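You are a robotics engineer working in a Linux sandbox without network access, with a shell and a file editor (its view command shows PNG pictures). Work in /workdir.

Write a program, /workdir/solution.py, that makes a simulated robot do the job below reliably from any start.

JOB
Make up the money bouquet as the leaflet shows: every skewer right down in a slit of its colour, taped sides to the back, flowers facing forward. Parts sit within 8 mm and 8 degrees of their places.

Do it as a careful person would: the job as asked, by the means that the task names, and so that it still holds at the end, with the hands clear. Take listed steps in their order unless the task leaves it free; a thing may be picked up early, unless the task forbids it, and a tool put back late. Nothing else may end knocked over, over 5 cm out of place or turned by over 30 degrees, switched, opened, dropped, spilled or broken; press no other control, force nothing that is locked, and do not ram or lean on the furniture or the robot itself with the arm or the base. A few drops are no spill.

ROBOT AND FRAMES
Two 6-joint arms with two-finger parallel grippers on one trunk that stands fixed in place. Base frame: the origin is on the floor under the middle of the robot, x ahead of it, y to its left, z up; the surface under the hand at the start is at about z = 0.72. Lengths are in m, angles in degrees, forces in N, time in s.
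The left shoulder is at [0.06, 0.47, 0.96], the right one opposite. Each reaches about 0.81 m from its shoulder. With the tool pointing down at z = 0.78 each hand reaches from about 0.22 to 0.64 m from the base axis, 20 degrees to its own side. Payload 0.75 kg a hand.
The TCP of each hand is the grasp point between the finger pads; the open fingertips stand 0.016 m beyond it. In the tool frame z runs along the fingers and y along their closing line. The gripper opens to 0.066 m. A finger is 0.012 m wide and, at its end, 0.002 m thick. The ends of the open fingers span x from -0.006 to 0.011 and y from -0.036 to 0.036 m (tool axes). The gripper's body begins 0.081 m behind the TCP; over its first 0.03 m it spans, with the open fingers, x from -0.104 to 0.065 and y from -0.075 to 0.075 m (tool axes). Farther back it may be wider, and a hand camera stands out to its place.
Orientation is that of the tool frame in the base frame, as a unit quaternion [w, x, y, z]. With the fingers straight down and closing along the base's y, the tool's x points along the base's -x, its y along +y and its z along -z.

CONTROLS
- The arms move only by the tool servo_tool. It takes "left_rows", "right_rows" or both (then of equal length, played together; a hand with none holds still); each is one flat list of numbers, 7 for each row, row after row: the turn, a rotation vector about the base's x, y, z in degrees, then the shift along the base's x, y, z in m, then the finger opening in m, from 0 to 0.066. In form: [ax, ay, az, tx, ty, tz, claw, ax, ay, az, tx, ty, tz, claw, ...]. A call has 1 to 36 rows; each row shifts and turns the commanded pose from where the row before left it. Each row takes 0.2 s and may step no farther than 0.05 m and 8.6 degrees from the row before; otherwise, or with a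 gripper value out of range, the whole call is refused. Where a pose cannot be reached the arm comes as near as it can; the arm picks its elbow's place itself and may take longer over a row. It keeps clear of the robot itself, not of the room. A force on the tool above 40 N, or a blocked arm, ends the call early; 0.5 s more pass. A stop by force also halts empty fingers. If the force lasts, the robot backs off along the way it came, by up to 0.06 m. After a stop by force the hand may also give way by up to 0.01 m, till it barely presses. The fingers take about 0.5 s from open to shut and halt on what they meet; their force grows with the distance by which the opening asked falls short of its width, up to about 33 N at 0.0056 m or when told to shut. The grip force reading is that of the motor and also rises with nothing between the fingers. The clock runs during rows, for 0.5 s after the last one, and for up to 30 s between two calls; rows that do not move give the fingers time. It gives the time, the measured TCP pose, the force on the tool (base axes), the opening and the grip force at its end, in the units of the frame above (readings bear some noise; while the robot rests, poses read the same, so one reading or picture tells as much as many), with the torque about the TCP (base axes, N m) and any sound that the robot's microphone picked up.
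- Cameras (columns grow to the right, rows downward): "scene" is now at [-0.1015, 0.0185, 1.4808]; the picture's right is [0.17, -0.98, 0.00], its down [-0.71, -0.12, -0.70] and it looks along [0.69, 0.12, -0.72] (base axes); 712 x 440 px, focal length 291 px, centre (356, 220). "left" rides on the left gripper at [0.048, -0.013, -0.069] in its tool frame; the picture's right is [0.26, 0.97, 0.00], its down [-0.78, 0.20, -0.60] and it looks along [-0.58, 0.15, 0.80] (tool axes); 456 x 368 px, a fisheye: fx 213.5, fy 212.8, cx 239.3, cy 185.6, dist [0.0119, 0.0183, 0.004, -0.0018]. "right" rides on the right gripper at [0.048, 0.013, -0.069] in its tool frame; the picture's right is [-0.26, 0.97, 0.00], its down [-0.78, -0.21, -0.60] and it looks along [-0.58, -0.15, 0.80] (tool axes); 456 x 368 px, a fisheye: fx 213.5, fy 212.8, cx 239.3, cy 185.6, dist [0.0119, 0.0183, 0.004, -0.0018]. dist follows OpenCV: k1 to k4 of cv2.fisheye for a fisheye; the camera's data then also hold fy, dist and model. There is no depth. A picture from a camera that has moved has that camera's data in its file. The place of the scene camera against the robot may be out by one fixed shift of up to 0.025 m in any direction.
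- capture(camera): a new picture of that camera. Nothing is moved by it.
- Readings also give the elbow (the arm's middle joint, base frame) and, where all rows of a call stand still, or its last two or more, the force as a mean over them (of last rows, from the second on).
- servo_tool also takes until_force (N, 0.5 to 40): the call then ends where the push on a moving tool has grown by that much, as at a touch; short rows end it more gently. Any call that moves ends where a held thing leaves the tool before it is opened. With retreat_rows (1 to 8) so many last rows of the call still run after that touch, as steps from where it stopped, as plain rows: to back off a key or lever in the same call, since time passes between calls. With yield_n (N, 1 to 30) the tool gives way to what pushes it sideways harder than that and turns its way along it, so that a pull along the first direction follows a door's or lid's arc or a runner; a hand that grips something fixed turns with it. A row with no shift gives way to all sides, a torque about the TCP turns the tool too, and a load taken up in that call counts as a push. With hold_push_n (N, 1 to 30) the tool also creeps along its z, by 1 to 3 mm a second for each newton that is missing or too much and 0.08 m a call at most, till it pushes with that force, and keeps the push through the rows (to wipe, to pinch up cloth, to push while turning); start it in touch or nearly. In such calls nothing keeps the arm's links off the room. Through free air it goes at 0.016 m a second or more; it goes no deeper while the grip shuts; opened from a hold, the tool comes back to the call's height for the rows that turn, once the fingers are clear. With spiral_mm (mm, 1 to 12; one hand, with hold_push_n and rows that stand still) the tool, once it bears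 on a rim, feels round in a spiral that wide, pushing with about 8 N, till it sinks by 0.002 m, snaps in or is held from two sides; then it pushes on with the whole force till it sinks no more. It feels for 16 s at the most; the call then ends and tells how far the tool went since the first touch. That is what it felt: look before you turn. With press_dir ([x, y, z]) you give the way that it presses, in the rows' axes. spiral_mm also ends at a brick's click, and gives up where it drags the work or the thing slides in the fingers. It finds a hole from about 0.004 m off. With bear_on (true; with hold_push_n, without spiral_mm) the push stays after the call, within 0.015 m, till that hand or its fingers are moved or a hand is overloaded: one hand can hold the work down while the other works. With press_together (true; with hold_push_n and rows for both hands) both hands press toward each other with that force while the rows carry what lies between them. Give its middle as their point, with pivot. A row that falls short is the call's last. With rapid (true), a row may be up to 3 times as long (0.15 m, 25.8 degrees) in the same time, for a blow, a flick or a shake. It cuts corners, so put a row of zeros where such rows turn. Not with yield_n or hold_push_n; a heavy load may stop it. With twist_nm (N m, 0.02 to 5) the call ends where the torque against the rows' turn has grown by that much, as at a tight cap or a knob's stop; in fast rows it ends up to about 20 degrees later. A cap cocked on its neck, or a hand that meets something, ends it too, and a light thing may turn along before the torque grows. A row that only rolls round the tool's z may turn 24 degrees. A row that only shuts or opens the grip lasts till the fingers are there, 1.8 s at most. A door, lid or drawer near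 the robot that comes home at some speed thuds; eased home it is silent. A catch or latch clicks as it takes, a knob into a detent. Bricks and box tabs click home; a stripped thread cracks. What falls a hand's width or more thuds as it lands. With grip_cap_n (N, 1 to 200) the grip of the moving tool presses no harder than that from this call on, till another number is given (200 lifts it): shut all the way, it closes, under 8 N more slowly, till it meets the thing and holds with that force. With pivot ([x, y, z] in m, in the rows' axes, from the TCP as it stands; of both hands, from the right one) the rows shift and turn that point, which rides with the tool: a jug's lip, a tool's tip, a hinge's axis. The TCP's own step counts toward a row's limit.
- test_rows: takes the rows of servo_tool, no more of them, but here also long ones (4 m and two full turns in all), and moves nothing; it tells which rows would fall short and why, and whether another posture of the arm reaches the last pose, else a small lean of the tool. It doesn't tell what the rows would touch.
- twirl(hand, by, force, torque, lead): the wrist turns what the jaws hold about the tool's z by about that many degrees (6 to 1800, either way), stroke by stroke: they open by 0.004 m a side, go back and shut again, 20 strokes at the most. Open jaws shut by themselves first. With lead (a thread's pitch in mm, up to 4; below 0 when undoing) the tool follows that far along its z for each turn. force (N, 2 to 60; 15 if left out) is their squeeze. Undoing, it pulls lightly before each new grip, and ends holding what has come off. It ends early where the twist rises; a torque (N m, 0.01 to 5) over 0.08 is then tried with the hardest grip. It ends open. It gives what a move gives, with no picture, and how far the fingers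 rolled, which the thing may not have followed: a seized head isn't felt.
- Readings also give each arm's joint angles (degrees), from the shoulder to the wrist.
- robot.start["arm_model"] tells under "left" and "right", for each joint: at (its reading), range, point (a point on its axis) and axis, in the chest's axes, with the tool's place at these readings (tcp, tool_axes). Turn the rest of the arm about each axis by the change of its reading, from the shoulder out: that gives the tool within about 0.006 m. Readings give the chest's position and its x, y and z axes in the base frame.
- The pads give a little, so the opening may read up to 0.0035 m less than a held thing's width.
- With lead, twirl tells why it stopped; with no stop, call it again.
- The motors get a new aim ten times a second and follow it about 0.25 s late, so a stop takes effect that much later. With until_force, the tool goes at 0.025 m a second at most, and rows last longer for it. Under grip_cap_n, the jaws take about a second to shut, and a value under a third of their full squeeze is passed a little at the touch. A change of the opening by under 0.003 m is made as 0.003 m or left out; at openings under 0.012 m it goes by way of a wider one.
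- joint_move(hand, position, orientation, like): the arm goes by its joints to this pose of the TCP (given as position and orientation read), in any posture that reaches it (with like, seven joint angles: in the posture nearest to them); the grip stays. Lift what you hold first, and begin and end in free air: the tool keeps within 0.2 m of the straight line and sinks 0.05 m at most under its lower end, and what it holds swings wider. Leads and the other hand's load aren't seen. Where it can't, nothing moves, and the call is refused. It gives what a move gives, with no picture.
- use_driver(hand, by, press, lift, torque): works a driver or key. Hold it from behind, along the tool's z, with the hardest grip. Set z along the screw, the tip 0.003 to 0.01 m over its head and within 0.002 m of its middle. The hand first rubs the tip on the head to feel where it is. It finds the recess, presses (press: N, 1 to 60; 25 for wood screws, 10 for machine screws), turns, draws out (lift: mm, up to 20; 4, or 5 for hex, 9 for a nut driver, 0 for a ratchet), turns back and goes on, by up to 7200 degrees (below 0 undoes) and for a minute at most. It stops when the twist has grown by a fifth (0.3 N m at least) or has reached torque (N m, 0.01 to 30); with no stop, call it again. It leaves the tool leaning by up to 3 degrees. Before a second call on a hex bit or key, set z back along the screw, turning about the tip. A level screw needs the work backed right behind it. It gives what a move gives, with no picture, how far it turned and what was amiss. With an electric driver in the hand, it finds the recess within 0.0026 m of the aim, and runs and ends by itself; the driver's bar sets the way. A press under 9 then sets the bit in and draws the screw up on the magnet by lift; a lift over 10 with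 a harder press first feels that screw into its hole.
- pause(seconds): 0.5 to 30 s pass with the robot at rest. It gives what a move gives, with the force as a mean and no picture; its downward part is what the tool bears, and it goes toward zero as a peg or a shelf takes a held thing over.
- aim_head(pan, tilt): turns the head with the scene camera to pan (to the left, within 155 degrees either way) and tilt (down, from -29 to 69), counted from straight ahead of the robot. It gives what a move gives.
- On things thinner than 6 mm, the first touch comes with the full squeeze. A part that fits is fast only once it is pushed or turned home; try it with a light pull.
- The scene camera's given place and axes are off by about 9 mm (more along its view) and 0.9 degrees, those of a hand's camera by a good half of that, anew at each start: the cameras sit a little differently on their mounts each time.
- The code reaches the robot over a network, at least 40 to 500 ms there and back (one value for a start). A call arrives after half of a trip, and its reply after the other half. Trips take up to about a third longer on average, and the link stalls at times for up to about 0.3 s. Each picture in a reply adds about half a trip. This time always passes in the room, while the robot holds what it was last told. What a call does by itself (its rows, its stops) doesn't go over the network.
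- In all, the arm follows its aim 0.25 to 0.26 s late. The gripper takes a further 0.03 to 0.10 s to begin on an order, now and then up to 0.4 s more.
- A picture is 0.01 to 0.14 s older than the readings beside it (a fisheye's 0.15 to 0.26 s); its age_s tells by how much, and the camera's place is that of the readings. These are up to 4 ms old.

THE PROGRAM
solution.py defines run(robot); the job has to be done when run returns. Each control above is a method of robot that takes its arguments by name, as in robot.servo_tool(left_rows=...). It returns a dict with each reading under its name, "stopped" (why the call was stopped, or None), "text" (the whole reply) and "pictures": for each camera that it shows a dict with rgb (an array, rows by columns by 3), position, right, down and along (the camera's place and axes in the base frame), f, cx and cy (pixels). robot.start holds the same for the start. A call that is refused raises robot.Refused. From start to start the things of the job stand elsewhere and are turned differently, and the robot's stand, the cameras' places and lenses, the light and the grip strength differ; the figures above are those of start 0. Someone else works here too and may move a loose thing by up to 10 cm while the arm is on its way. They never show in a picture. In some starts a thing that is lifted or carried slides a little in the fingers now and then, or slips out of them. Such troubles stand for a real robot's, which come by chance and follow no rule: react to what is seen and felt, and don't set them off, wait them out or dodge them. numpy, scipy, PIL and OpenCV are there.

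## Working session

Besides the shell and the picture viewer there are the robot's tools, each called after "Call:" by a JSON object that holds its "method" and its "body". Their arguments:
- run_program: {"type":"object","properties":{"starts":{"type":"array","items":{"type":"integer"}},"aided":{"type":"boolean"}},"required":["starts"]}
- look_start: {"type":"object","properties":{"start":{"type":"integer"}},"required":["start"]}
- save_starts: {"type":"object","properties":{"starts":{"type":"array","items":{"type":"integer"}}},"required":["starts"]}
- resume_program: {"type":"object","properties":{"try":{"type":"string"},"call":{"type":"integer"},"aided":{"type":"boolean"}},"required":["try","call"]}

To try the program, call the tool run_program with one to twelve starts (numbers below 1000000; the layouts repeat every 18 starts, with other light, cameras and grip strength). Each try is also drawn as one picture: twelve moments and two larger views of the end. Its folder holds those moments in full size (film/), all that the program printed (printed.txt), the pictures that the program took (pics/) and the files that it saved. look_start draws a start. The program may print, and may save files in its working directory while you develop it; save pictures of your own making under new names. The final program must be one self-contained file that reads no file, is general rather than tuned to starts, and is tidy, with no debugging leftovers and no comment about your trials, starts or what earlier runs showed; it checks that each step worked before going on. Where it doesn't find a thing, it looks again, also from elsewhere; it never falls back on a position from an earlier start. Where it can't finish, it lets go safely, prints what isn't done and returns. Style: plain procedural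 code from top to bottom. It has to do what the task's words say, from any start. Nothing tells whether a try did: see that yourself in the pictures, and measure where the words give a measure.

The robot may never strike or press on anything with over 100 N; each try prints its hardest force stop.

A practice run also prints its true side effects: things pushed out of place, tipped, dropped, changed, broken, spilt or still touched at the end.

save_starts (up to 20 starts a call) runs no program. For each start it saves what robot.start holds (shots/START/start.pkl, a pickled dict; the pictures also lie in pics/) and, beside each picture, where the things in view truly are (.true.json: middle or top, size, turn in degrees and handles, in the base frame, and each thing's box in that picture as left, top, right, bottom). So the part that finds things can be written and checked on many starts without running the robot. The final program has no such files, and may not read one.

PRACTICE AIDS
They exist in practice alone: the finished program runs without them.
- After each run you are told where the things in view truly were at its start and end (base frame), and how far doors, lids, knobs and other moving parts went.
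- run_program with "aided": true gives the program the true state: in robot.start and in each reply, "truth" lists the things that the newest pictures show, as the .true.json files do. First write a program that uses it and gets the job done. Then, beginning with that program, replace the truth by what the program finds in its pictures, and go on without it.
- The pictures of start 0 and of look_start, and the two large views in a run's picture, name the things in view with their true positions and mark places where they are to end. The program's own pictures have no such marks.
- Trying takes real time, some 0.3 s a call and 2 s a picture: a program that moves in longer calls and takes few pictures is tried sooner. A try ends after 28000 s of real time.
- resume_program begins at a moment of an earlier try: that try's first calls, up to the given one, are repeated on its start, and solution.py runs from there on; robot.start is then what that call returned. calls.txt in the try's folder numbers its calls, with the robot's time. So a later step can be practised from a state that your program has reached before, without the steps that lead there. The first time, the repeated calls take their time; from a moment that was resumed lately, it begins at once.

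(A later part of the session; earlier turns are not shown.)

```bash
cd /workdir && cat dev/dbg.py dev/y1.py dev/mk.sh dev/sum.py dev/ed.py dev/st.py; ls runs | tail -30
```

```text
# ---- development wrappers
import builtins, pickle, time, copy
np.set_printoptions(precision=1, suppress=True, linewidth=200)
LAST={}; T0=time.time(); LIMIT=1e9
LOGF=open('log.txt','w'); REC=[]
def log(*a): builtins.print(*a,file=LOGF,flush=True)
def print(*a): log('!!',*a,'t',W['reply']['time'],'pic',npic()-1,'call',LAST.get('calls'))
def npic(): return sum(r[0]=='pic' for r in REC)
class Enough(Exception): pass
_follow=follow
def follow(hand,path,step=0.03,**o):
    b=joints(hand); ok=_follow(hand,path,step,**o); r=W['reply']
    REC.append(('move',hand,b,path[-1],W['command'][hand],W['motors'][hand],W['way'][hand].copy(),W['offset'][hand].copy(),r[hand+'_force'],r[hand+'_torque'],ok))
    T=forward(hand,path[-1])
    if W.get('verbose',0) or not ok: log('  mv',hand[0],'t',r['time'],'to',T[:3,3]*1000,'err',(tool(hand)[:3,3]-T[:3,3])*1000,np.degrees(rotvec(tool(hand)[:3,:3]@T[:3,:3].T)),'F',r[hand+'_force'],'w',r[hand+'_opening'],'' if ok else 'STOP')
    return ok
_picture=picture
def picture(name):
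    p=_picture(name); p['index']=npic()
    REC.append(('pic',name,p['camera'].copy(),{h:tool(h) for h in HANDS},dict(claws={h:W['reply'][h+'_opening'] for h in HANDS},motors={h:W['motors'][h].copy() for h in HANDS},truth=LAST.get('truth'),parts=copy.deepcopy(W.get('parts')),plate=W.get('plate'),time=W['reply']['time'],call=LAST['calls'])))
    return p
def dump(): pickle.dump((REC,{k:v for k,v in W.items() if k not in('robot','reply','grasps')}),open('rec.pkl','wb'))
class Spy:
    def __init__(s,r): s.r=r; s.start=r.start; s.Refused=r.Refused
    def call(s,k,a):
        if time.time()-T0>LIMIT: raise Enough()
        try: return getattr(s.r,k)(**a)
        except s.Refused as e: log('REFUSED',k,str(e)[:300]); raise
    def __getattr__(s,k):
        def f(**a):
            r=s.call(k,a); LAST['calls']=LAST.get('calls',0)+1
            if k=='capture':
                LAST['truth']=r.get('truth')
                for t in LAST['truth'] or []:
                    if t['name'].startswith('wrapped'): LAST.setdefault('foot',t['centre'])
            if r.get('sound'): log('SOUND',r.get('time'),r['sound'],'call',LAST['calls'])
            if r.get('stopped') or any('out of reach' in x for x in r): log('STOPPED',r.get('time'),k,r.get('stopped'),[r[x] for x in r if 'out of reach' in x],'call',LAST['calls'])
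            return r
        return f
real_run=run
def run(robot):
    try: experiment(Spy(robot))
    except Enough: log('time limit')
    except Exception:
        import traceback; log(traceback.format_exc())
    finally: checkpoint('end'); dump()
NAMES={'banknote':'note','yellow w':'wafers','green cr':'crackers','purple sweet on':'sweet','black ow':'owl','blue gre':'greeting','red silk':'red daisy','orange s':'orange daisy'}
def kind_of(t): return next((v for k,v in NAMES.items() if t['name'].startswith(k) and 'carton' not in t['name']),None)
def frame_off():
    f=LAST.get('foot'); return W['plate'][:3,3]-(f[0]-0.049,f[1],0.797) if f is not None else np.zeros(3)
def middle(kind): _,L,b,w,th=KINDS[kind]; return np.array((0.0012-th/2,0,L/2))
def nearest_truth(part):
    tr=[t for t in (LAST.get('truth') or []) if kind_of(t)==part['kind']]; c=apply(pose_of(part),middle(part['kind']))
    return min(tr,key=lambda t:norm(t['centre']-c),default=None)
def vs_truth(part):
    t=nearest_truth(part); T=pose_of(part)
    if not t: return 'no truth'
    return 'true-est %s tilt %d/%.0f yaw %d'%((t['centre']+frame_off()-apply(T,middle(part['kind'])))*1000,t['tilt'],np.degrees(np.arccos(T[2,2])),t['yaw'])
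def true_in_slit(part,slit):
    t=nearest_truth(part)
    return 'TRUE %s tilt %d/%.0f'%((apply(inverse(slit_frame(slit)),t['centre']+frame_off())-middle(part['kind']))*1000,t['tilt'],np.degrees(np.arccos(slit_frame(slit)[2,2]))) if t else ''
def gname(g):
    G=g['G']; z=G[:3,2]
    return '%s(s%.0f,%s%.0f,%s)'%(g['style'],g['height']*1000,'p' if g['style']!='face' else 'a',np.degrees(np.arctan2(-z[2],z[0] if g['style']!='face' else z[1])),'u' if G[2,0]<0 else 'f')
def checkpoint(tag=''):
    n=LAST.get('calls',0); REC.append(('check',n,copy.deepcopy({k:v for k,v in W.items() if k not in('robot','reply','grasps')}),copy.deepcopy(LAST.get('foot')))); log('CHECK',n,tag,'t',W['reply']['time'],'real %.0f cpu %.0f'%(time.time()-T0,time.process_time()),'pic',npic())
def wrap(name,after=None,before=None):
    f=globals()[name]
    def g(*a,**k):
        if before: before(*a,**k)
        r=f(*a,**k)
        if after: after(r,*a,**k)
        return r
    globals()[name]=g
wrap('find_stick',lambda r,pic,T,kind,span,reach,swing: REC.append(('find',pic['index'],pic['camera'].copy(),T.copy(),kind,span,reach,swing,r)) or FITS.append('' if r else '%dx'%pic['index']))
FITS=[]
def after_fit(r,kind,T,s,*a):
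    d=gap(T,r[0]); LAST['fit']='rot %s tip %s sd %.1f %.1f %s'%(np.degrees(d[:2]),d[3:]*1000,r[1]*1000,r[2]*1000,''.join(str(len(ways)) for _,ways in s))
wrap('fit_stick',after_fit)
def fresh_fit(*a,**k): FITS.clear(); LAST['fit']=''; LAST['p0']=npic()
wrap('examine',lambda r,part,hand,*a,**k: log('  examine',hand[0],r,'pic %d-%d'%(LAST['p0'],npic()-1),*filter(None,FITS),LAST['fit'],vs_truth(part)),fresh_fit)
wrap('glance',lambda r,part,hand,*a,**k: log('  glance',hand[0],r,'pic',npic()-1,LAST['fit'],vs_truth(part)),fresh_fit)
wrap('seen_depth',lambda r,part,hand: log('  depth',hand[0],r and round(r*1000,1),'pic',npic()-1,LAST['fit'],true_in_slit(part,part['slit'])),fresh_fit)
wrap('grip',lambda r,hand,o,**k: o<0.001 and not k and log('  grip',hand[0],r,W['reply'][hand+'_gripper_force']))
TIPS=[]
wrap('tip_in',lambda r,slit,part: TIPS.append(r*1000))
wrap('enter',lambda r,part,slit,aside: log('  enter',r,*TIPS,'lag %.0f'%(part['lag']*1000),'call',LAST['calls']),lambda *a: TIPS.clear())
wrap('in_mouth',lambda r,part,slit: log('  in_mouth',r,true_in_slit(part,slit)))
wrap('push',lambda r,part,slit,depth,*a: log('  push to %.0f:'%(depth*1000),np.array([-t[2] for t in TIPS[1:-1]])),lambda *a: TIPS.clear())
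wrap('home_in',lambda r,hand,*a,**k: norm(r)>0.002 and log('  home',hand[0],r*1000))
wrap('best_pick',lambda r,part,slit,ins: log(' PICK',part['kind'],r and (r[1],round(r[0],1),' > '.join(map(gname,r[2])))))
wrap('pass_on',None,lambda part,takes: log(' PASS',part['hand'][0],gname(as_held(part)),'>',gname(takes),'call',LAST['calls']))
wrap('put_in',None,lambda part,slit: log(' PUT',part['hand'][0],gname(as_held(part)),'call',LAST['calls']))
wrap('take',None,lambda part,hand,grasp,lightly=False: lightly and log(' PRESS',hand[0],gname(grasp),'call',LAST['calls']))
wrap('find_in_hand',lambda r,part: log('  find_in_hand',r,vs_truth(part)))
wrap('loose_parts',lambda r,pics,kind: log('  loose',kind,len(pics),*['%.2f %s'%(q,(apply(T,(0,0,0.1))-W['plate'][:3,3])*1000) for q,T in r[:2]],'pic',npic()-1))
wrap('settle_pose',lambda r,pics,kind,T: log('  settle',r is not None and ('down' if r[2,0]>0 else 'UP','tape %.2f body %.2f'%(taped_side_seen(pics,kind,r),body_match(kind,r,pics,True)),vs_truth(dict(kind=kind,hand=None,pose=r)))))
wrap('add_part',lambda r,kind,T,sunk: log('  add',kind,(T[:3,3]-W['plate'][:3,3])*1000))
wrap('survey',lambda r,p: log('racks',*[np.r_[apply(inverse(W['plate']),T[:3,3])-h,apply(inverse(W['plate']),T[:3,3])+h][[0,1,3,4]]*1000 for T,h in W['racks'][:-1]]),lambda p: log('plate',W['plate'][:3,3]*1000,'off',frame_off()*1000,len(p),'offsets',*[np.degrees(W['offset'][h]) for h in HANDS]))
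wrap('fill',lambda r,slit: log('SLIT',slit,'done' if r else 'FAILED'),lambda slit: checkpoint('slit %d'%slit))
_by=by_joints
def by_joints(hand,q):
    b=joints(hand); t=W['reply']['time']; ok=_by(hand,q)
    if not ok or abs(joints(hand)-q).max()>0.04: log('  jm',hand[0],ok,'%.1fs'%(W['reply']['time']-t),np.degrees(q-b),'err',np.degrees(joints(hand)-q),W['reply']['stopped'])
    return ok
LIMIT=2400
def experiment(robot):
    wake(robot); W['grasps']={kind:grasps(kind) for kind in KINDS}; prepare()
    for slit in range(12):
        if not fill(slit) and any(map(held,HANDS)): return
    for hand in HANDS: park(hand)
    picture('scene')
#!/bin/bash
cd /workdir; cat src/*.py dev/dbg.py "$@" > solution.py; python3 -m py_compile solution.py
"""sum.py RUN [from to]: one line per slit"""
import sys,re,glob
lo,hi=(int(sys.argv[2]),int(sys.argv[3])) if len(sys.argv)>3 else (0,99)
for run in sorted(glob.glob(f'/workdir/runs/{sys.argv[1]}*')):
    print('==',run.split('/')[-1]); out=[]; t0=0; slit=-1
    def flush(t):
        if out and lo<=slit<=hi or out and slit<0:
            o=[]
            for x in out:
                if o and o[-1][0]==x: o[-1][1]+=1
                else: o.append([x,1])
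            s=' '.join(x+('*%d'%n if n>1 else '') for x,n in o)
            print('%d (%.0fs) %s'%(slit,t-t0,s[:int(sys.argv[4]) if len(sys.argv)>4 else 420]))
    for l in open(run+'/log.txt'):
        w=l.split()
        if not w: continue
        if w[0]=='CHECK':
            t=float(w[w.index('t')+1]); flush(t); out=[]; t0=t; slit=int(w[3]) if w[2]=='slit' else 99
        elif w[0]=='PICK': m=re.search(r"'(left|right)'.*?'(\w+\(.*?\))",l); out.append('K:'+(m[1][0]+' '+m[2] if m else 'none'))
        elif w[0]=='PASS': out.append('>'+w[4])
        elif w[0] in('PUT','PRESS'): out.append(w[0]+w[1])
        elif w[0]=='enter': out.append('E'+'-+'[w[1]=='True'])
        elif w[0]=='in_mouth': m=re.search(r'TRUE \[(.*?)\]',l); out.append('M'+'-+'[w[1]=='True']+('(%.0f)'%-float(m[1].split()[2]) if m else ''))
        elif w[0]=='depth': m=re.search(r'TRUE \[(.*?)\]',l); out.append('D%s'%w[2]+('/%.1f'%-float(m[1].split()[2]) if m else ''))
        elif w[0]=='examine' and w[2]=='False': out.append('x')
        elif w[0]=='find_in_hand': out.append('fih'+w[1][0])
        elif w[0]=='settle' : out.append('settle'+('-' if w[1]=='False' else '+'))
        elif w[0]=='!!': out.append('!['+re.sub(r'.*slit: | t \d.*','',l.strip())[-24:]+']')
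        elif w[0]=='STOPPED': m=re.search(r'(\d+)(\.\d)? N',l); out.append('STOP'+(m[1] if m else 'left' if 'left the' in l else ':'+' '.join(w[3:6])))
        elif w[0]=='SOUND': out.append('SND:'+' '.join(w[2:-2])[:30])
        elif w[0]=='SLIT' and w[2]!='done': out.append('FAILED')
        elif w[0] in('Traceback','REFUSED','time'): out.append(w[0])
def sub(f,a,b,n=1):
    f='/workdir/src/'+f if '/' not in f else f
    s=open(f).read(); assert s.count(a)>=1,(f,a); assert n==0 or s.count(a)==1,('many',f,a); open(f,'w').write(s.replace(a,b))
def cut(f,a,b,new):
    f='/workdir/src/'+f if '/' not in f else f
    s=open(f).read(); i=s.index(a); j=s.index(b,i) if b else len(s); open(f,'w').write(s[:i]+new+s[j:])
import base64,zlib
STATE=pickle.loads(zlib.decompress(base64.b64decode(b'eJytmHc81t3/+JFRIZUthFQqkb3ivDNSiUhG9l5l772zR1waVlQUUraszrEqoSEREtl7hIjw7b7vz12/38PH5/JH54/rcV3er+dxrvN+vl+v13X8iBMEjxP8PbxxXJGktmZmjqZOuL/eE181NXPCRdLZOFvbufPoG9s6mPJYO191sjR0cDB0x0VS6DuYGtvaODo5OBs74eJxkSR/R+IiyWxM/gmJxykQBONkCI1wIbiLOC4FQgXSYJwFWSSJiZO7nelfCJGZKC4s9J+r2yIJT+KUlJTOrf8cf78oEDjhjMJkTui7Fobs67WEeYOFDQkD+vCIDXHBjUl/aCt+iDLQyx72PPaIlktMAKUxMntzW7Ig7icWSeJgaW7hhLMgtdjx1yosyP/fNVD/nFVhbLbIRTUEiqxctB5ddIMGepHS1kEKEPfp3fOrg0EgrEt5OCnoOlCj7D8wmv0Q/DWrcyS5ta2zjZO+qYODrcNf22SxbfP/UAx7C+++V4U6FfeeruapgDazzKMsgRYgmDuro3XNC3J33tbQOq0Mp2sWn+WG+v69bguGzecbPUj4KaDDAW5vKjTV2S8IRLkZ5CfsNYD61wvCxXo8kIBm7nBzxXmYKCnchQiM/7NiErurhk6m/2UjiBWIr/09sV+hUbno0vo00I0r2/3+ghkg+M9ojMgWGZDu+ffv8N+4f6/rm6W8Mc+P//X5/x8zwODW7vryzNFNrv+O+/uGkbpaWDqZOv6zqbo/XzYseNvPD7t/OiP42xkLmv9mDEUtiTegIfMDO138/578v88l+TOSmcobVNX5Apob+CLvOvkA32AfMBuAL1Jc1QuUMfiB7Cp8kYaDXiBrnx/ItMcX6UfrA5K4fMGcAb5I0nlvIEvtC3S88EWqmHmDSeAL+h7hi7R+7gW6p3yBVsY/kaYWDJveob/iifr9QJaQL1Al9sUz89BefyDg4QMIDPBF3pzyA1HKPkC2BV+koZA/cGzyBo0v8UWukPuD5nYfILUbX2R6lh8otvcBwSx+eCKf5fsBcRNfcE70nzlNfz6CLpamro64n1v2P/MF02A9yjCaAaSSl5xVW3uAm3eReOTNUWDc2SJ3Qr0VpiWSipU+XQJMh+njIG3sJuv4/ViT7peUagvvB34xTrS9916DL2U3Rx0PjwDK2PYGb84XkJtULONxzjBQoXg2+868F2p9zkpKHOyCYxN3HtIY5ACdPWJ6D+haADXP2qU0ozEgNKFiXa7XAxXv543KiH3Y0mP9X76tAulf6wuVZiMkICjIFWvtumWD/e+pfo8ydXb1ct0hSNpRFH139ipeTpFI9W6PSCd4IsTUGtknhzGNixtfd7HclMtL1y/0PTABFZn9TXvT/bCRj5GBJZQu2JxL3AAhoe0GTqbocLbJkB+Cqh6B9YL8GOHCMbPsCja0ZCTvPmZ/GR3bp5VBrGP9i7On1io4GOmE0spp7Vb7jqPOPJkLrNsBinBNZik55oaZpc2+7jBzRCrr9gxxr72xv7bQ6X9XmTuaX9dD9n4GPw5QnqCkLAMmxm036RK/Ad0f/iGndpEgm/BrMO/2LGygGxRb8SPA8FnTaTcC7t+dBKf2ZNDnP4gA5P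0lFCLsH8FUzlx59nQB/EBIAExT28HS6RLGnNLX0Cfs6LHYigl4klEX01hoBEe2Pz6wnaoIHJOeyWinmgZ+XZJ93bTNML0gQiDte9ufsCY9wfBAQubWrTmuFZ4amEmPCKTS9q1xXMHL5Y2TiQnfp8du9X1uNKhRxrR3ClxOXrbYlIuV7e6TSmdGrRlqGm6JbtjBeHUhWyNPzPTeDt7jDWYbuATRe3eZhj1QNu2jQPYUQSSjrtb1jWQHdjg/M0VE4CJyGsr/Fpfk+ItjPXvfPCLUFd1MWVBsKRPFIqXkYyq4DqHMTBZa325DbN8NxY99D91R9gUCanYvp1/W/I9ewuYIW3rTzh6wf51hmfZeH2AYuL17PWUIDNDEyosFkaCPXDktDA8Xoek3GUY7eRK81nzeoTuZSzQIb1fKmJP09IK693NzudJfwHM+7QFKEgfIyMteVRE7CApeWKkx1pSAtIddvapuP3OPFedEVHEDTPft8WnL/QCuH/yeVL1zHOzvZ9TOdO+EgVV15F5f/0iuofOoElhN37o1F0hrHE7TU2Is6Q5XepvxW9NQNJ5ky0GJvMmkz4h6nsOmv7ScojtntSnnMLkofy6ODeOWtX3zTcATy6I0t+Gy88QaxtwXzXQ3rpP0KB0xmYcXsk/iO77jhDImrh4bILh4BokGGX2cGrBET4fee2TkuP7iGvTXmRar3JFHu0l05raTWFJC1QXKfBVEvshPGktth01890/Q8XRHzDLcJ45OO27FGo3mjHlPia/AS1VuMOvlJ+Ax1TQ+7TkOHC5bShqpkmKOmbLBuwu/w5bEew85+MgQPmvGx3jimyq6YfkuLom4vDYQoFp3yXtxFKSp2AYvBDbBNxzNvPFvxsE4TdC8wlQbqFLqX7r7/gPQeDAt5BVcAG88MhFlrKqHAQnv2STujYPU6MFJa/3PkC7puOIZuz9izWn9TpaC3K1b8+ht/MF7CiugNUZJZ6/e78y/2WAvIw5e20eGyuMeqFEryWHHwii379bcPNfs8yh0VVpsgkKHMvwd/PywItqcHFy1PWZ5dXhNtXBjZZMoN/uwq8QP7WG9ovlakQIdn2XXPCQgjOnf3qtlYCaCPZ9pEHaR+22paJdvpHKrLZIjUqMQlTiMlp68P3CAmgxL6tahOelggfItOzMoDmiiT8INGA9DwFYq1JB2jThqmQIh+WSfKIdHQOIjfeEVyinAcnVaOLWRBAt9f05sRGoOThcblFjxkOC1xr66wFOj6D2IOhrCu0fuIzjwqLZTeGIc0K4/PH6xqBzWOtmeefJlEgxnCtAIzbfAH9GcBESFDZAr9b6gb0cI+CwXuEil9gLsfnJH3ZhyAthw29/P9v0E91Y/Tqa4UfsnrKmcXg5Nk8Z/9/8dLVd1Ra9EDYAjsoKP5yLwc8uv28qafGchS+YeNdbY3ajadILMnmZzjs77ZuDtJg4U6HPi6XRKOLbYJ8tnEHANM3LdyXYq8PoGjrsm/MHT4Bhk5bJ3aSFHDKuQDlj+UnIBzU6cNChakEWt8jKrrKy/ubqqS1w1N91QzSDxGpkGD3ZUjrIQC5NFz73yniqdN8Oshg350+muIU29CW+Kk+lbsYYjeNzICDcFdD2d9vCdGgARweOV3oe+gSmrmEV/MhJMkqp4NNhpEHJ98wtz0CDEW6EYtAUrn34aAvP7335PqRiE+gWKuMTwesC5+/CjucIcqEUXUzrP1AEzrf26vd72wR1AuYLr3hCsP6yQfTYjD2gH1U3qh/eB2fPVZ0j2fwJt3XHtkYuDUKIBMYklVv8Ja7RUPerPvcPf1f47LiR/1dax3Y1NqrC2Oh3Ebw2dgbrltZNsKNBgucTjBD3aJb/mn0u6Odfuv9oatFsQCaRqLbzgjsFG2grJZUgCMVqxhdXzUbgN3NAL2qyzVbHIvv2wFmA2w4wnd7v2Rzgiwz3aXpe8nNGtx7evqVDe/MVdtH/iHW3qhZq/3aOEfvzoQkq+pYmlBeq1efJQ7k4E1l/qE/dqMRox7VG5TSB+ZyvWpIp5VqbSLwDhHT9qKQ5/Ag9vBDhMRBBgxxzN35TxLEEiw9Nva13HAAfn6aNRLCsQnzXLy1NdxkQ9cEbE2zNffhimPig2XKfrARH5ku1eMY3wC/PEsQneIch7YcCbfdcgqH55P436dQvwI7f2V3j7APBTZI2F7vkCS5gcdxT2v4QKb/wzX2qMwaNX5PvWIPoT1vSE61vFM2+9QhVv7xJ6K/gd1lzreCHTjt+20z8bOCKVETAvevjQBTkhbNsx6Z1XfDfn4tz3G0kOCmJlBXTFiq4hGBCyMK0U8MAexHmzCslFb+CmNchnNPwC0OVkUm6xVGVEobkobsSyH5Nb8V56I+GD2eV27QkUT/jFuRr3iq5k+CNpilvL1D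wyKF/p/HlKc1VsicY87XbAJTQfO+392VkbXZQbWjZMC9+KNcNrUQ1UFtMAN/o1NsVsDLQVplcz+U2C7aw9Dyct38G0AkEbE8uvIFb3kqQiAQHeCpVaw8Wg/uYtcFFhyFtfmYS19RJCF9ybIfFe8qXI7jR42kRD5p7HFOxja7N5rdEIO66+sklsaoTVvq/5Uz/oAOOnqpKhqBagMTGHr0/egTriiJBGrSlYyT/W/NCy/k9Yk5zcQCz5fOu5hlRRen2f8yx47f3Zi3YLOcpseqIojZsA7d9+fdrqHQ3C6p4FnY3ePNc0LjEHOajxYLIp9jnJPdexmJQXCWoO/ti9UMP4yIXADZzw8+Mj/GqxKLDI3K9qXAx7r9q5Gm2uj4JYKTkE6BwxfXHa7Twat35zpguSrYPB6IohoXHCGW2s3Wa0SLNDBumW0nnq7HVBU+YE2klzSajPX7KimT5mK9bY9xaqiqXOgs6gdtbgyH7AIuGs631qCagk3LDRmJiAB+QE5ZNXRwHv/uoFLQlivBWqS/QK16GYAbgj6OaaSkglXFTuetopPQJmDWrnPknWwMYZt1MhM93gHEbCy4MNA8I00XZTpl7QaTlAEXE6FRpdf3SQ+Wo/TEHMw4QFg6C/Tf06c3gnNK/cf8l6seJPWLPI5UDSt4Wu9t9h3va1qm86Ebg7MKsKuuDnQp8pS8w3U2MGnWTFpY4DkJP7ypd62s25tJyc5PxDyuiiscwhlaxwzE883orL2Qtj19UuHgKJG7ikH81Jyb5R6GWOYamJtxLyWYN3XjurY2WuLkfT6c+jbp70bgmO3xUqoc9Ro5jJHq2YeR9aJDXHbnquvEll18Xsqq5SzruFIz3NH+uWnYqYyTvp1LP0qVuxhpn/AG9O/FfgoEzySS/p5y/iRwtf8mIXgGlnbGKiESEm3+w2lNUxC2933y4RjZ7GW6EqCPV9eQc+w/6IGOaOyqdQ/ag4WWXnOOhhWrSujKuFPulHdgk4joBz7M/3PWX5BHZFR5blnPwMjM53T7EY3oNWolNKp0y74KpmC7UjbgJQjMTfIsyvhnLTF9Un1yv/hDXsgo5GMslbt4b8yva1Z1VdUENEnMfaFz/XbJl0nLGUCLureoqho5kAOxnbil7XbZ6jOAUlbJX5JJC6oWLpW5tQjFumf1RQJwgbdJeopaVO2MCVqSZpKiaGoxJua6/xJmWE03DP4X+kjY2Nn1ynNxNAH1yvOdnY/ua20dWtMu5xQU30wgriugpYXnuLa7rVWczJ7sMB4mN+qLff+cuZV3oYv6O395maLfU12SRzM1I0s6BhpJXqzcsxUGu4tzYm+CsQfLn7Sev0JLxcXH5rfHUGFIdFXrxo9B3v2TCP04+PhSffwTj1dkWGgDwg0hEqlgCnwI779/uSXlZAmV0iFQzVU8Bv3+HWsm9FAJswfBHQ/xZoPCt78UgrHmbG2NUIxz+BQnJMAwbvp4FohlX1ekAxVPZu2kHGWfAnrAlRChEYDti6Nc+56XWvW7XCx5Kn3I1v4+eqK+/M8v1s9KmSyC22+x9El92uR1B4bM4l2UfamGixoslquq6ZkCCsdFJIAXAGYK7L9Ems9nc3cHZvOpnibIMRUU50eIGcNHKvfaRMGi2H3Fckda2sz2DH5lvb6nff+8WVUJ+6u2J0GfV439zb9UEZezIsTcSXyYbZ8okRPzLXQMuCoiTN3PbYqww2FlxC5lbOa+jsbrcctZoFR6Mq+RisBoF7w+xgSc4CCHqcfbyJiAgTOnVJSzNkGFai8StTN7bhrVB33/r8GE7ph6CCRb6RfxhWu7z/3s/YCsqWI9IZthVDDqsy+wsu7VBZhPj+amo/sNaMbVAxGQLRulZfF8LyoJRG7g450yG4cPtD1APaVrCemGKiEzoAz3qEqzZS1fwJa7w9UurW2LduTelZF1INOXKEKOQPkqng50zdsh1LjzBgfl0R34Kml6HC1IxC1fbNOflrXLEhDSewOYKCy/5xUZicykcsJdgPm6z15BPsjN/ARReFsjxdiEZ8x/16Fi1N0LFLN1LdlB0xKhLnjvMebljIsHa7xNrvXJNgMNW6+MALvT+fVKF+4yxKeHNrOWnFHLO5EXZE6lwY4tCQ9emgi0byoYfrU78nbcWa3A97qlezvwHfBff1Uflu4GoYl23EvwoEXhz8cbV+HlKRBbDYaU6Dr1Ev2yOciPF2w47Du9qydnwBu/JVqSTtv8C1aU9nlbIBIPzZia436A2UENI5dT7zHbzVYHw57ekYVNy5WCfp9hkeTjuR1nQ2Dn7sTDJeTRoFihRZpmXHCoFkLWtG1I5+uKYgyeYl9UfOazJLsmQqxbf+G+rSGzTD3USARRU7RvJS4bfG8KSdm2YiMbqrgzPz0JLEvJ97FobJbn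6m7MquSyt65BCiMz/0w/llMPaEeTunhrEzZl7GMmncF76BM7TTlDnxPAh9lT4039isinmlUSbG0CkhmjTCPL0nLqgmSWKKPDH0F+dhX7iTodkDuUVIfk+Mp0AWEZn76Wk00WVnRkjf7oDp1w9qXG8yRNwnGhTmp0K2Yo3MjUfB1259BRMVBk6vTEbACZB2xEdtDlB+i9LlJxuHvOrnfJsPzQCXFFp+2TcLeCvU0Mhxzk6Pp+BVvkxBfGAtiGmKMjjlMQ2seMm5eTXrYMUnlHumcRpo3YlRv3CsEM4207KoVBdDt2fGvFJXHaGHLqGiLM0TwH5wyGopdBo4Jpufp1Kqg9sj/Ry0HEr+hDVmKQu5pM5bzzV1ErYTKvxd8I1J1mHCQPxczSW3uEWCFfh2ZdT+HtEM9CNemidt3LyvYVyauS99Vg7LPrdKrmIYjvlOG1jo+vti1xe2Hyi3ub2B6yVMVenUjUTxw7Oc4Ry8KJRdMM6A5Dw2p6VnTkxghFW37hwSV/3NvbwzcXxXthkahCO3MkQuIoZ8ySssOWeQQxjWyBRjiD198DAnHOeORcV5eHBTp23FmhFVYgkm+zGQFkUjnqw6AB5KPl7g4pwD5Yy8ivvmywDBJTt3xXcjgNZ4pSeKexZvN9wnJlXA/ngK8vY/bbsV9QKSZ2bPXy1vBIT7Ncw1pu9CtYT3qXwCFWAtVi9VzeQzSBq85ZM9Pw7metnIVgnL4dlnMa8Ee97Ceim2IYrwcSBxW99kf38XtEwjSeMkq/sT1hwfZj6QKL51a0bs32kW+T+H7FE9j+py8HMCwV3Epa9uQpXLUaY4zgEolJexKGCzuTVjpA/SVmhEMXOj72qcBiGYcoSuBYd6OFYTAL7bzsVu4CaU+LW3LUejMj0nTYsZGcTcnx+iPqOOJcq0raXNm2DyloEt/RRxv7hzuYcmt931Rt0XPeukiI4jJ0WbJ4p0Z7Fdl0rZHyS7o5nL9V+uFceizAzD89YFyVuxRsGqVLB1fQ5M3WDplng5CnIvKjbTwVkQzsr849QVIiwTlldr5c7B3plkF959rXhzTXF8hKcs+AKiJa+cueM8CiOO6EHKoncgRESH1fxmNbTBek9dPNIHu07sCWip6oO3wwQN04P6YPfBXYN7XB+AqnVGgg9j/eDMCxwFUWstOBQ0ZDodOQIpqOeyAtv+SF9DW9RaOnFt69ZIOjnHk9/ZgZVeaJ/ot8LP1YXpBpovUCFcJ9dLkVE67FJDTE4q7+ZcIp+nFU+yMJqZf1iRlBmGPWULG+ox9cTsMo2UCDRubOC+lfZ+1ZkIQ/30JIkEn0yxYZdq3lijC0i2tKeDpiQYsVqfJWuu+32mnBeQ3B1Y6o+WX119/NFZDf0wr8DdeWSEgk9Y9hu1h2KEkdbyb154Isa50Hyjj/Fbscaxns1oXHQepLrPcjxw7QXBaoQ1LyJXwP0I20rS7wswQYp9io94CIivrZpVl37Gm2uoOcpJg2VbYMD6ZW8fq0koWKGcxaj1Dtz6IEn7aqIO+ky7s0kFD0DXkPMTL493ADuO3KCXNIPgcVo/sfP+Asiv8Pxd46shmKZhohO5PQq0lrGGLDgNQS/72MccQn+krzEj4PSV/bB1a5KnP1RxhS9COTYWnTAj/Fwwq/YOXNQUuLsvgf8kIRe2c/zTXoGOzXPNO29eHVkLbmzaN/r1a4+f/YjK/c+eHe4YI/89kQmOuA3cPJWz5BGaEFQvwRc3vaaPGI+t7+jVNcDu31vrCeoOxOSUtsHu+7+57+/rUACLP+J0Pf3ATOI8mqQLkMo1v4zlrwvrke/yRV0JER6Nqd6IyZ0wv3x/zFasWbXW+f5NoR8s3nniouAzDIT9lfxLOYZBptYRWZv3JOimmR5jr8MSJKV/2LBkN4DXmjYKcoLtFKOgUOQWpe1AJ4zoqrTjN+qGu8Xr18+YPASFy2ohlc964ZkbpI911sfgmR992uwlz+Dg53LBx8IlcG1p2yPd2A9QgcK/v8DoA3gWcJ1q5OgEtP5xCQrWvvsT1vBz6jmYSGy9Gza/5nVOLbYNnDsq02Zggd+aAO3LJRcet/zcstcfOaVEsEAKastR3ObdMOllSZH0OnJsVuOgCOdkCBZhuKgzoGSPDfKdtyX+7LCB+/FpL2UM+zVUp3cs/K3KaeQ1w93q+Ekby3x5SKlF1RGzPyaxC2cS8Itjq/ftNjrjhgx1v3j29mDou75GhXzdWcxAl0/TZJ8f0n0/tHNsJhwxSkt6zkd7/ccaU2ee/wOBSm1M')))
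013_start0
014_start0
015_start0
016_start0
016_start7
017_start0
018_start0
019_start0
020_start0
021_start0
022_start0
023_start0
024_start0
025_start1
025_start2
025_start6
025_start7
026_start0
026_start1
026_start2
026_start3
026_start6
026_start7
027_start0
027_start1
027_start2
027_start3
028_start0
028_start7
029_start0
```

View /workdir/start0/pics/000_scene.png

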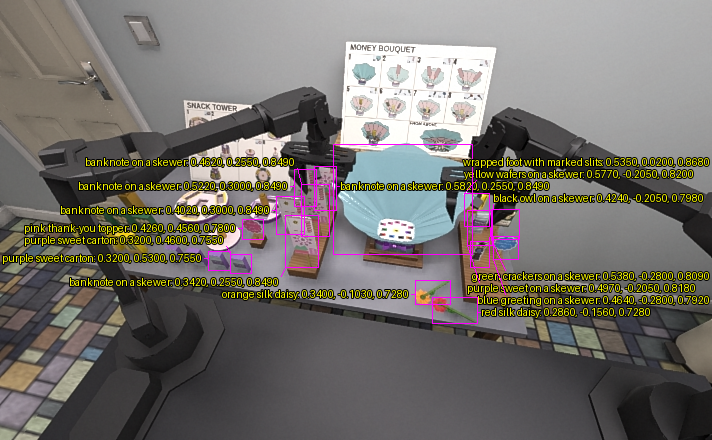

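```bash
cd /workdir && python3 dev/sum.py 026 -1 99 200; cat dev/v8.py dev/v9.py dev/lib.py | cut -c1-220
```

```text
== 026_start0
-1 (448s) settle+*2
0 (122s) K:l front(s67,p40,u) PUTl E+ M+(12) D32.9/32.9
1 (111s) K:l front(s57,p40,u) PUTl E+ M+(18) D32.4/32.8
2 (158s) K:l face(s226,a75,f) >front(s52,p30,u) PUTr E+ M+(12) D33.0/33.3
3 (122s) K:l face(s226,a105,f) PUTl E+ M+(12) D32.8/33.5
4 (174s) K:l face(s189,a150,u) >face(s226,a60,u) PUTr E+ M+(11) D32.6/33.4
5 (835s) x ![it is not where it was] K:r face(s169,a75,u) >edge(s60,p20,f) x*2 fihF x fihF ![is no longer in the hand] K:r face(s169,a60,u) STOPleft >edge(s60,p20,f) STOPleft x*2 fihF x fihF ![is no longer in 
6 (200s) K:r face(s147,a15,u) >front(s57,p30,u) PUTl E+ M+(12) D36.9/33.0
7 (278s) K:r face(s165,a90,u) PUTr E-*6 E+ M+(7) D23.8/19.5 PRESSr D31.2/27.5
8 (143s) K:r face(s125,a90,f) PUTr E+ M+(4) D22.2/21.6 PRESSr D33.8/31.2
9 (166s) K:r face(s112,a75,u) PUTr E- E+ M+(10) D20.4/21.4 PRESSl D32.6/33.3
10 (134s) K:r edge(s18,p-180,u) >face(s100,a120,u) PUTl ![ree way for the left arm] PUTl ![ree way for the left arm] PUTl ![ree way for the left arm] PUTl ![ree way for the left arm] PUTl ![ree way for the left
== 026_start1
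-1 (365s) settle+*2
0 (150s) K:l face(s226,a75,u) >front(s77,p20,u) PUTr E+ M+(14) D32.0/32.6
1 (1338s) K:l face(s226,a150,u) >edge(s42,p20,f) PUTr E+ x M-(18) E+ x M-(16) x fihT ![has moved in the fingers] PUTr E-*4 x*2 fihF x fihF ![is no longer in the hand] K:l face(s226,a105,f) >edge(s42,p20,f) PUTr
2 (164s) K:l face(s226,a165,u) >front(s57,p30,u) PUTr E+ M+(14) D32.3/33.4
3 (537s) settle-*2 x ![it is not where it was] x ![it is not where it was] settle+ x ![it is not where it was] settle-*3 settle+ x ![it is not where it was] settle-*4 x ![it is not where it was] x ![it is not 
4 (462s) x ![it is not where it was] settle-*3 settle+ x ![it is not where it was] settle-*4 x ![it is not where it was] settle- settle+ x ![it is not where it was] settle-*4 x ![it is not where it was] x ![it
5 (57s) K:r face(s169,a60,u) PUTr time
== 026_start2
-1 (410s) settle+*2
0 (206s) K:r face(s226,a15,f) >front(s77,p20,u) REFUSED*4 ![ee way for the right arm] >front(s77,p20,u) PUTl E+ M+(12) D32.6/32.6
1 (112s) K:l front(s57,p40,u) PUTl E+ M+(12) D32.6/32.8
2 (130s) K:l front(s57,p30,u) PUTl E+ M+(12) D32.6/33.1
3 (110s) K:l face(s226,a90,u) PUTl E+ M+(13) D32.0/33.3
4 (234s) K:l face(s189,a150,u) >face(s226,a60,u) PUTr E+ M-(4) E+ M-(3) E+ M+(11) D32.9/29.3
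5 (190s) K:r face(s169,a60,u) >edge(s60,p20,f) PUTl E+ M+(6) D36.5/32.5
6 (211s) K:r face(s147,a15,u) >front(s57,p30,u) PUTl E+ M+(10) D36.2/33.0
7 (222s) K:r face(s165,a90,u) PUTr E+ M+(8) D22.2/18.6 PRESSr D27.2/22.1 PRESSl D36.7/32.9
8 (190s) K:r face(s125,a90,u) PUTr E+ M+(11) ![ skewer does not go down] PUTr E+ M+(2) D35.3/34.0
9 (537s) K:r face(s112,a75,u) PUTr E-*7 E+ x M-(-1) ![r does not find its slit] PUTr x fihT ![has moved in the fingers] >edge(s22,p-160,u) x*2 fihF x fihF ![is no longer in the hand] REFUSED*3 time
== 026_start3
-1 (396s) settle+*2
0 (131s) K:l face(s226,a75,u) >front(s77,p20,u) PUTr E+ M+(15) D30.4/32.9
1 (247s) K:l face(s226,a150,f) >front(s57,p30,u) PUTr E-*2 E+ M+(11) D22.2/23.3 PRESSr D32.6/33.3
2 (183s) K:l face(s226,a105,f) >front(s57,p30,u) REFUSED*4 ![ree way for the left arm] >front(s57,p30,u) PUTr E+ M+(12) D32.9/33.4
3 (99s) K:l front(s52,p40,u) PUTl E+ M+(12) D32.1/33.0
4 (189s) K:l face(s189,a150,u) >face(s226,a60,u) PUTr E+ M+(10) D32.4/33.1
5 (1105s) K:r face(s169,a75,u) PUTr E+ M-(2) E+ M+(8) ![ skewer does not go down] PUTr E-*2 E+ M-(2) E+ M-(8) E+ M+(10) ![ skewer does not go down] PUTr E+ M-(-12) E- E+ M-(-16) E+ M-(-16) E+ M-(-4) E- E+ M-(-6
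== 026_start6
-1 (423s) settle+*2
0 (182s) K:l face(s226,a75,u) >front(s77,p20,u) PUTr E+ M+(16) D29.1/28.5 PRESSr D33.0/32.9
1 (340s) K:l front(s52,p30,u) >face(s151,a180,f) >front(s52,p30,u) >face(s151,a180,f) >front(s52,p30,u) PUTl E-*2 E+ M+(16) D32.1/33.1
2 (180s) K:l face(s226,a90,f) >edge(s42,p20,f) PUTr E+ M+(17) D31.7/33.0
3 (142s) K:l front(s52,p40,u) PUTl E+ M-(6) E+ M+(13) D32.8/32.9
4 (315s) K:l face(s189,a150,u) ![kewer sticks in the rack] K:l face(s151,a135,u) STOP40 ![kewer sticks in the rack] K:l face(s189,a135,f) >face(s226,a60,u) REFUSED PUTr E- E+ M+(13) D33.5/33.0
5 (249s) K:r face(s169,a75,u) PUTr E+ M+(10) ![ skewer does not go down] PUTr E+ M+(10) ![ skewer does not go down] PUTr E+ M+(12) D14.8/32.5 PRESSr D15.8/32.5 PRESSr D35.2/32.5
6 (158s) K:r face(s147,a30,f) PUTr E-*2 E+ M+(11) D37.4/33.0
7 (124s) K:r face(s165,a75,u) PUTr E- E+ M+(1) D35.7/41.6
8 (134s) K:r face(s125,a90,f) PUTr E+ M+(10) D25.1/22.6 PRESSr D36.2/33.9
9 (155s) K:r face(s112,a90,u) PUTr E- E+ M+(13) D30.6/33.3
10 (112s) K:none ![ is no way to pick it up] K:none ![ is no way to pick it up] K:none ![ is no way to pick it up] K:none ![ is no way to pick it up] K:none ![ is no way to pick it up] K:none ![ is no way to pi
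11 (188s) K:l tips(s15,p-180,u) >face(s100,a60,f) PUTr E+ time
== 026_start7
-1 (538s) settle+ settle-*4 settle+
0 (229s) K:l face(s226,a75,u) >front(s77,p20,u) PUTr E+ M+(16) ![ skewer does not go down] PUTr E-*2 E+ M+(14) D27.2/27.5 PRESSr D32.6/32.9
1 (103s) K:l front(s57,p30,u) PUTl E+ M+(16) D32.5/33.5
2 (141s) K:l face(s226,a105,f) >edge(s42,p20,f) PUTr E+ M+(14) D33.1/33.1
3 (101s) K:l front(s52,p40,u) PUTl E+ M+(10) D32.2/33.1
4 (851s) K:l face(s189,a150,u) >face(s226,a60,u) PUTr E+ M+(4) DNone/45.6*3 ![ is not seen in its slit] settle-*4 x ![it is not where it was] settle-*3 settle+ x ![it is not where it was] settle-*4 x ![it is n
5 (207s) K:r face(s169,a45,u) PUTr E- E+ M+(-0) D26.4/149.5 PRESSr ![ingers closed on nothing] D28.4/149.5 PRESSr ![ingers closed on nothing] D32.2/149.5
6 (363s) K:r face(s147,a15,u) STOPleft >front(s57,p30,u) STOPleft x*2 fihF x fihF ![is no longer in the hand] settle+ K:none ![ is no way to pick it up] K:none ![ is no way to pick it up] K:none ![ is no way t
7 (162s) K:r face(s140,a45,u) PUTr E+ M+(8) D25.8/17.0 PRESSr D41.3/32.9
8 (139s) K:r face(s125,a90,f) PUTr E+ M+(12) ![ skewer does not go down] PUTr E+ M+(10) DNone/33.8 D30.2/33.8
9 (233s) K:r face(s112,a75,u) PUTr E-*7 E+ M+(1) ![ skewer does not go down] PUTr E+ M+(0) D32.6/33.3
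10 (95s) K:none ![ is no way to pick it up] K:none ![ is no way to pick it up] K:none ![ is no way to pick it up] K:none ![ is no way to pick it up] K:none ![ is no way to pick it up] K:none ![ is no way to pi
11 (86s) x ![it is not where it was] time
exec(open('/workdir/dev/lib.py').read())
fresh(0); W['grasps']={k:grasps(k) for k in KINDS}
for st in map(int,sys.argv[1:]):
    true_world(st); out=[]
    for slit in range(12):
        cands=[p for p in W['parts'] if KINDS[p['kind']][0]==SLITS[slit][0] and p['slit'] is None]
        if not cands: cands=[dict(kind=kind_for(slit),hand=None,slit=None,tried=[],sunk=0,pose=frame(p=(0,0,5)))]; W['parts']+=cands
        p=cands[0]; I=[w for w in ways_in(p,slit) if w[2]['style']!='face']; sc=surroundings(without=p)
        s='%d:'%slit
        for h in HANDS:
            J=[w for w in I if w[1]==h]
            if J: s+=' %s%d %s d%.0f'%(h[0].upper(),len(J),gname(J[0][2]).replace('front','').replace('edge','e'),1000*way_in(p,slit,h,J[0][2],sc)[2])
        out.append(s); p['pose']=raised(slit_frame(slit),-SLIT_DEPTH); p['slit']=slit
    print('== start',st,W['plate'][:2,3],' | '.join(out))
exec(open('/workdir/dev/lib.py').read())
for k,b in (('wafers',.09),('crackers',.09),('sweet',.09),('owl',.06)): KINDS[k]=KINDS[k][:2]+(b,)+KINDS[k][3:]
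fresh(0); true_world(0); W['parts']=[]
for slit in range(12):
    kind=kind_for(slit); S=slit_frame(slit); sc=surroundings(); body=KINDS[kind][2]; own=obstacles(part_boxes(kind,np.eye(4))[1:]); s='%2d %-8s'%(slit,kind[:8])
    if slit in (1,3,5,6,7,8,9,10,11):
      for depth in (0.035,0.027,0.019):
        R=[]
        for h,pitch,roll,deep in product(np.arange(0.03,body-0.006,0.0025),range(0,66,5),(0,180),(0.005,0.009)):
            G=frame(aimed(0,pitch,roll),(0,0,h))@frame(p=(0,0,-deep))
            o=hand_clearance('left',[G],own,0.006)
            if o<0.002: continue
            low=raised(S,-depth)@G; c=min(hand_clearance(hd,[low,backed(low,0.012),backed(low,0.025)],sc,0.013) for hd in (['left'] if SLITS[slit][2]>=0 else ['right']))
            R.append((min(c,o+0.003),'s%.0f p%d %s %.0f'%(h*1000,pitch,'uf'[roll>0],deep*1000),c,o))
        R.sort(reverse=True); s+=' | d%.0f %s c%.1f own%.1f n%d'%(depth*1000,R[0][1],R[0][2]*1000,R[0][3]*1000,sum(r[0]>0.003 for r in R))
      print(s)
    add_part(kind,raised(S,-SLIT_DEPTH),0)
import sys,glob,json,pickle,time,os
_src=''.join(open(f).read() for f in sorted(glob.glob('/workdir/src/*.py')))
open('/tmp/all_src.py','w').write(_src)
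exec(compile(_src,'/tmp/all_src.py','exec'))
from PIL import Image
np.set_printoptions(precision=2,suppress=True,linewidth=200)
def load(path):
    path=path.replace('.png','').replace('.json','')
    c=json.load(open(path+'.json')); c={k:(np.array(v) if isinstance(v,list) else v) for k,v in c.items()}
    c['rgb']=np.array(Image.open(path+'.png').convert('RGB')); c['image']=c['rgb'].astype(np.float32); c['camera']=given_camera(c); c['file']=path; return c
def show(im,scale=1,out='/workdir/pics/z.png'):
    im=np.clip(im,0,255).astype(np.uint8)
    if scale!=1: im=cv2.resize(im,None,fx=scale,fy=scale,interpolation=cv2.INTER_CUBIC)
    Image.fromarray(im).save(out)
def tile(ims,cols):
    h=max(i.shape[0] for i in ims); w=max(i.shape[1] for i in ims); M=np.zeros((h*((len(ims)+cols-1)//cols),w*cols,3),np.uint8)
    for k,i in enumerate(ims):
        i=np.clip(i,0,255); i=np.dstack([i]*3) if i.ndim==2 else i
        M[(k//cols)*h:(k//cols)*h+i.shape[0],(k%cols)*w:(k%cols)*w+i.shape[1]]=i
    return M
def dots(im,uv,col,scale=1,r=1):
    for u in np.reshape(uv,(-1,2)):
        if np.all(abs(u)<3000): cv2.circle(im,tuple(np.round(((u+0.5)*scale-0.5)*16).astype(int)),r*16,col,-1,cv2.LINE_AA,4)
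def big(pic,scale): return cv2.resize(pic['rgb'],None,fx=scale,fy=scale,interpolation=cv2.INTER_CUBIC)
def runlog(run):
    """(pic file, last reply) pairs from an xlib log"""
    L=pickle.load(open(f'/workdir/runs/{run}/log.pkl','rb')); files=[f for f in sorted(glob.glob(f'/workdir/runs/{run}/pics/*.png')) if '/000_' not in f]
    out=[]; last=None
    for t,r in L:
        if t=='move': last=r
        if t.startswith('cap'): out.append((files[len(out)],last))
    return out
def fresh(start):
    s=pickle.load(open(f'/workdir/shots/{start}/start.pkl','rb'))
    W.update(offset={h:np.zeros(6) for h in HANDS},mount_error={h:np.zeros(6) for h in HANDS},views=[],mount={h:inverse(forward(h,read_joints(s,h)))@given_camera(s['pictures'][h]) for h in HANDS})
    return s
def recpics(run):
    """pictures of a dbg run, with calibrated cameras and both tool poses"""
    run=glob.glob(f'/workdir/runs/{run}*')[0]; REC,w=pickle.load(open(run+'/rec.pkl','rb')); W.update(w)
    files=[f for f in sorted(glob.glob(run+'/pics/*.png'),key=lambda f:int(f.split('/')[-1].split('_')[0])) if '/000_' not in f]; out=[]
    for f,r in zip(files,[r for r in REC if r[0]=='pic']):
        p=load(f); p['name']=r[1]; p['tools']=r[3]; p['extra']=r[4]
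        if r[2] is not None: p['camera']=r[2]
        elif r[1] in HANDS: p['camera']=r[3][r[1]]@camera_in_tool(r[1])
        p['open']=unhidden(p,r[1],(r[4].get('claws') or {}).get(r[1],0.04)) if r[1] in HANDS else np.ones(p['image'].shape[:2],np.float32)
        out.append(p)
    return out
def rectify(p,T,xr,yr,cell,tick=0.02):
    """plane z=0 of frame T; columns x, rows -y"""
    X,Y=np.meshgrid(np.arange(*xr,cell),np.arange(yr[1],yr[0],-cell)); im=sample(p['image'],project(p,apply(T,np.dstack([X,Y,0*X])))); im=np.ascontiguousarray((255*(np.clip(im,0,255)/255)**0.6).astype(np.uint8)); ov=im.c
    for x in np.arange(np.ceil(xr[0]/tick)*tick,xr[1],tick): u=int(round((x-xr[0])/cell)); cv2.line(ov,(u,0),(u,9999),(255,255,0) if abs(x)<1e-6 else (0,255,255),1); cv2.putText(im,'%d'%round(x*1000),(u+1,10),0,0.35,(255
    for y in np.arange(np.ceil(yr[0]/tick)*tick,yr[1],tick): v=int(round((yr[1]-y)/cell)); cv2.line(ov,(0,v),(9999,v),(255,255,0) if abs(y)<1e-6 else (0,255,255),1); cv2.putText(im,'%d'%round(y*1000),(1,v-1),0,0.35,(255,
    return cv2.addWeighted(im,0.7,ov,0.3,0)
NAMES={'banknote':'note','yellow w':'wafers','green cr':'crackers','purple sweet on':'sweet','black ow':'owl','blue gre':'greeting','red silk':'red daisy','orange s':'orange daisy'}
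def truths(start):
    seen={}
    for f in glob.glob(f'/workdir/shots/{start}/pics/*.true.json'):
        t=json.load(open(f))
        for x in (t if isinstance(t,list) else t['things']): seen[x['name'],tuple(x['centre'])]=x
    return list(seen.values())
def true_part(t):
    kind=next((v for k,v in NAMES.items() if t['name'].startswith(k)),None)
    if not kind: return None
    _,L,b,w,th=KINDS[kind]
    R=spin(2,t['yaw']+90)@spin(1,-t['tilt'] if t['tilt']>30 else 0)
    return dict(kind=kind,hand=None,slit=None,tried=[],sunk=RACK_DEPTH*(t['tilt']<30),pose=frame(R,t['centre'])@frame(p=(th/2-0.0015,0,-L/2)))
def true_world(start):
    s=fresh(start); T=truths(start); f=next(t for t in T if t['name'].startswith('wrapped'))['centre']
    W['plate']=frame(p=(f[0]-0.049,f[1],0.8)); W['parts']=sorted([p for p in map(true_part,T) if p],key=lambda p:p['pose'][0,3]); P=W['plate']
    W['racks']=[box(P,(-0.162,-0.32,-0.1),(0.12,-0.205,-0.045)),box(P,(-0.162,0.215,-0.1),(0.12,0.3,-0.045)),box(P,(-0.25,0.37,-0.1),(0.3,1,0.06))]
    W['motors']={h:read_joints(s,h) for h in HANDS}; W['reply']=s; return s
def gname(g):
    G=g['G']; z=G[:3,2]
    return '%s(s%.0f,%s%.0f,%s)'%(g['style'],g['height']*1000,'p' if g['style']!='face' else 'a',np.degrees(np.arctan2(-z[2],z[0] if g['style']!='face' else z[1])),'u' if G[2,0]<0 else 'f')

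def true_parts(P):
    """true parts at the start, in the calibrated frame"""
    tr={}
    for p in P[::-1]:
        for t in p['extra'].get('truth') or []:
            if 'carton' not in t['name']: tr[t['name'],tuple(np.round(t['centre'],2)) if 'note' in t['name'] else 0]=t
    foot=[t for t in tr.values() if t['name'].startswith('wrapped')][0]['centre']; off=W['plate'][:3,3]-(foot[0]-0.049,foot[1],0.797)
    parts=[q for q in map(true_part,tr.values()) if q]
    for q in parts: q['pose']=shifted(q['pose'],off)
    return parts
```

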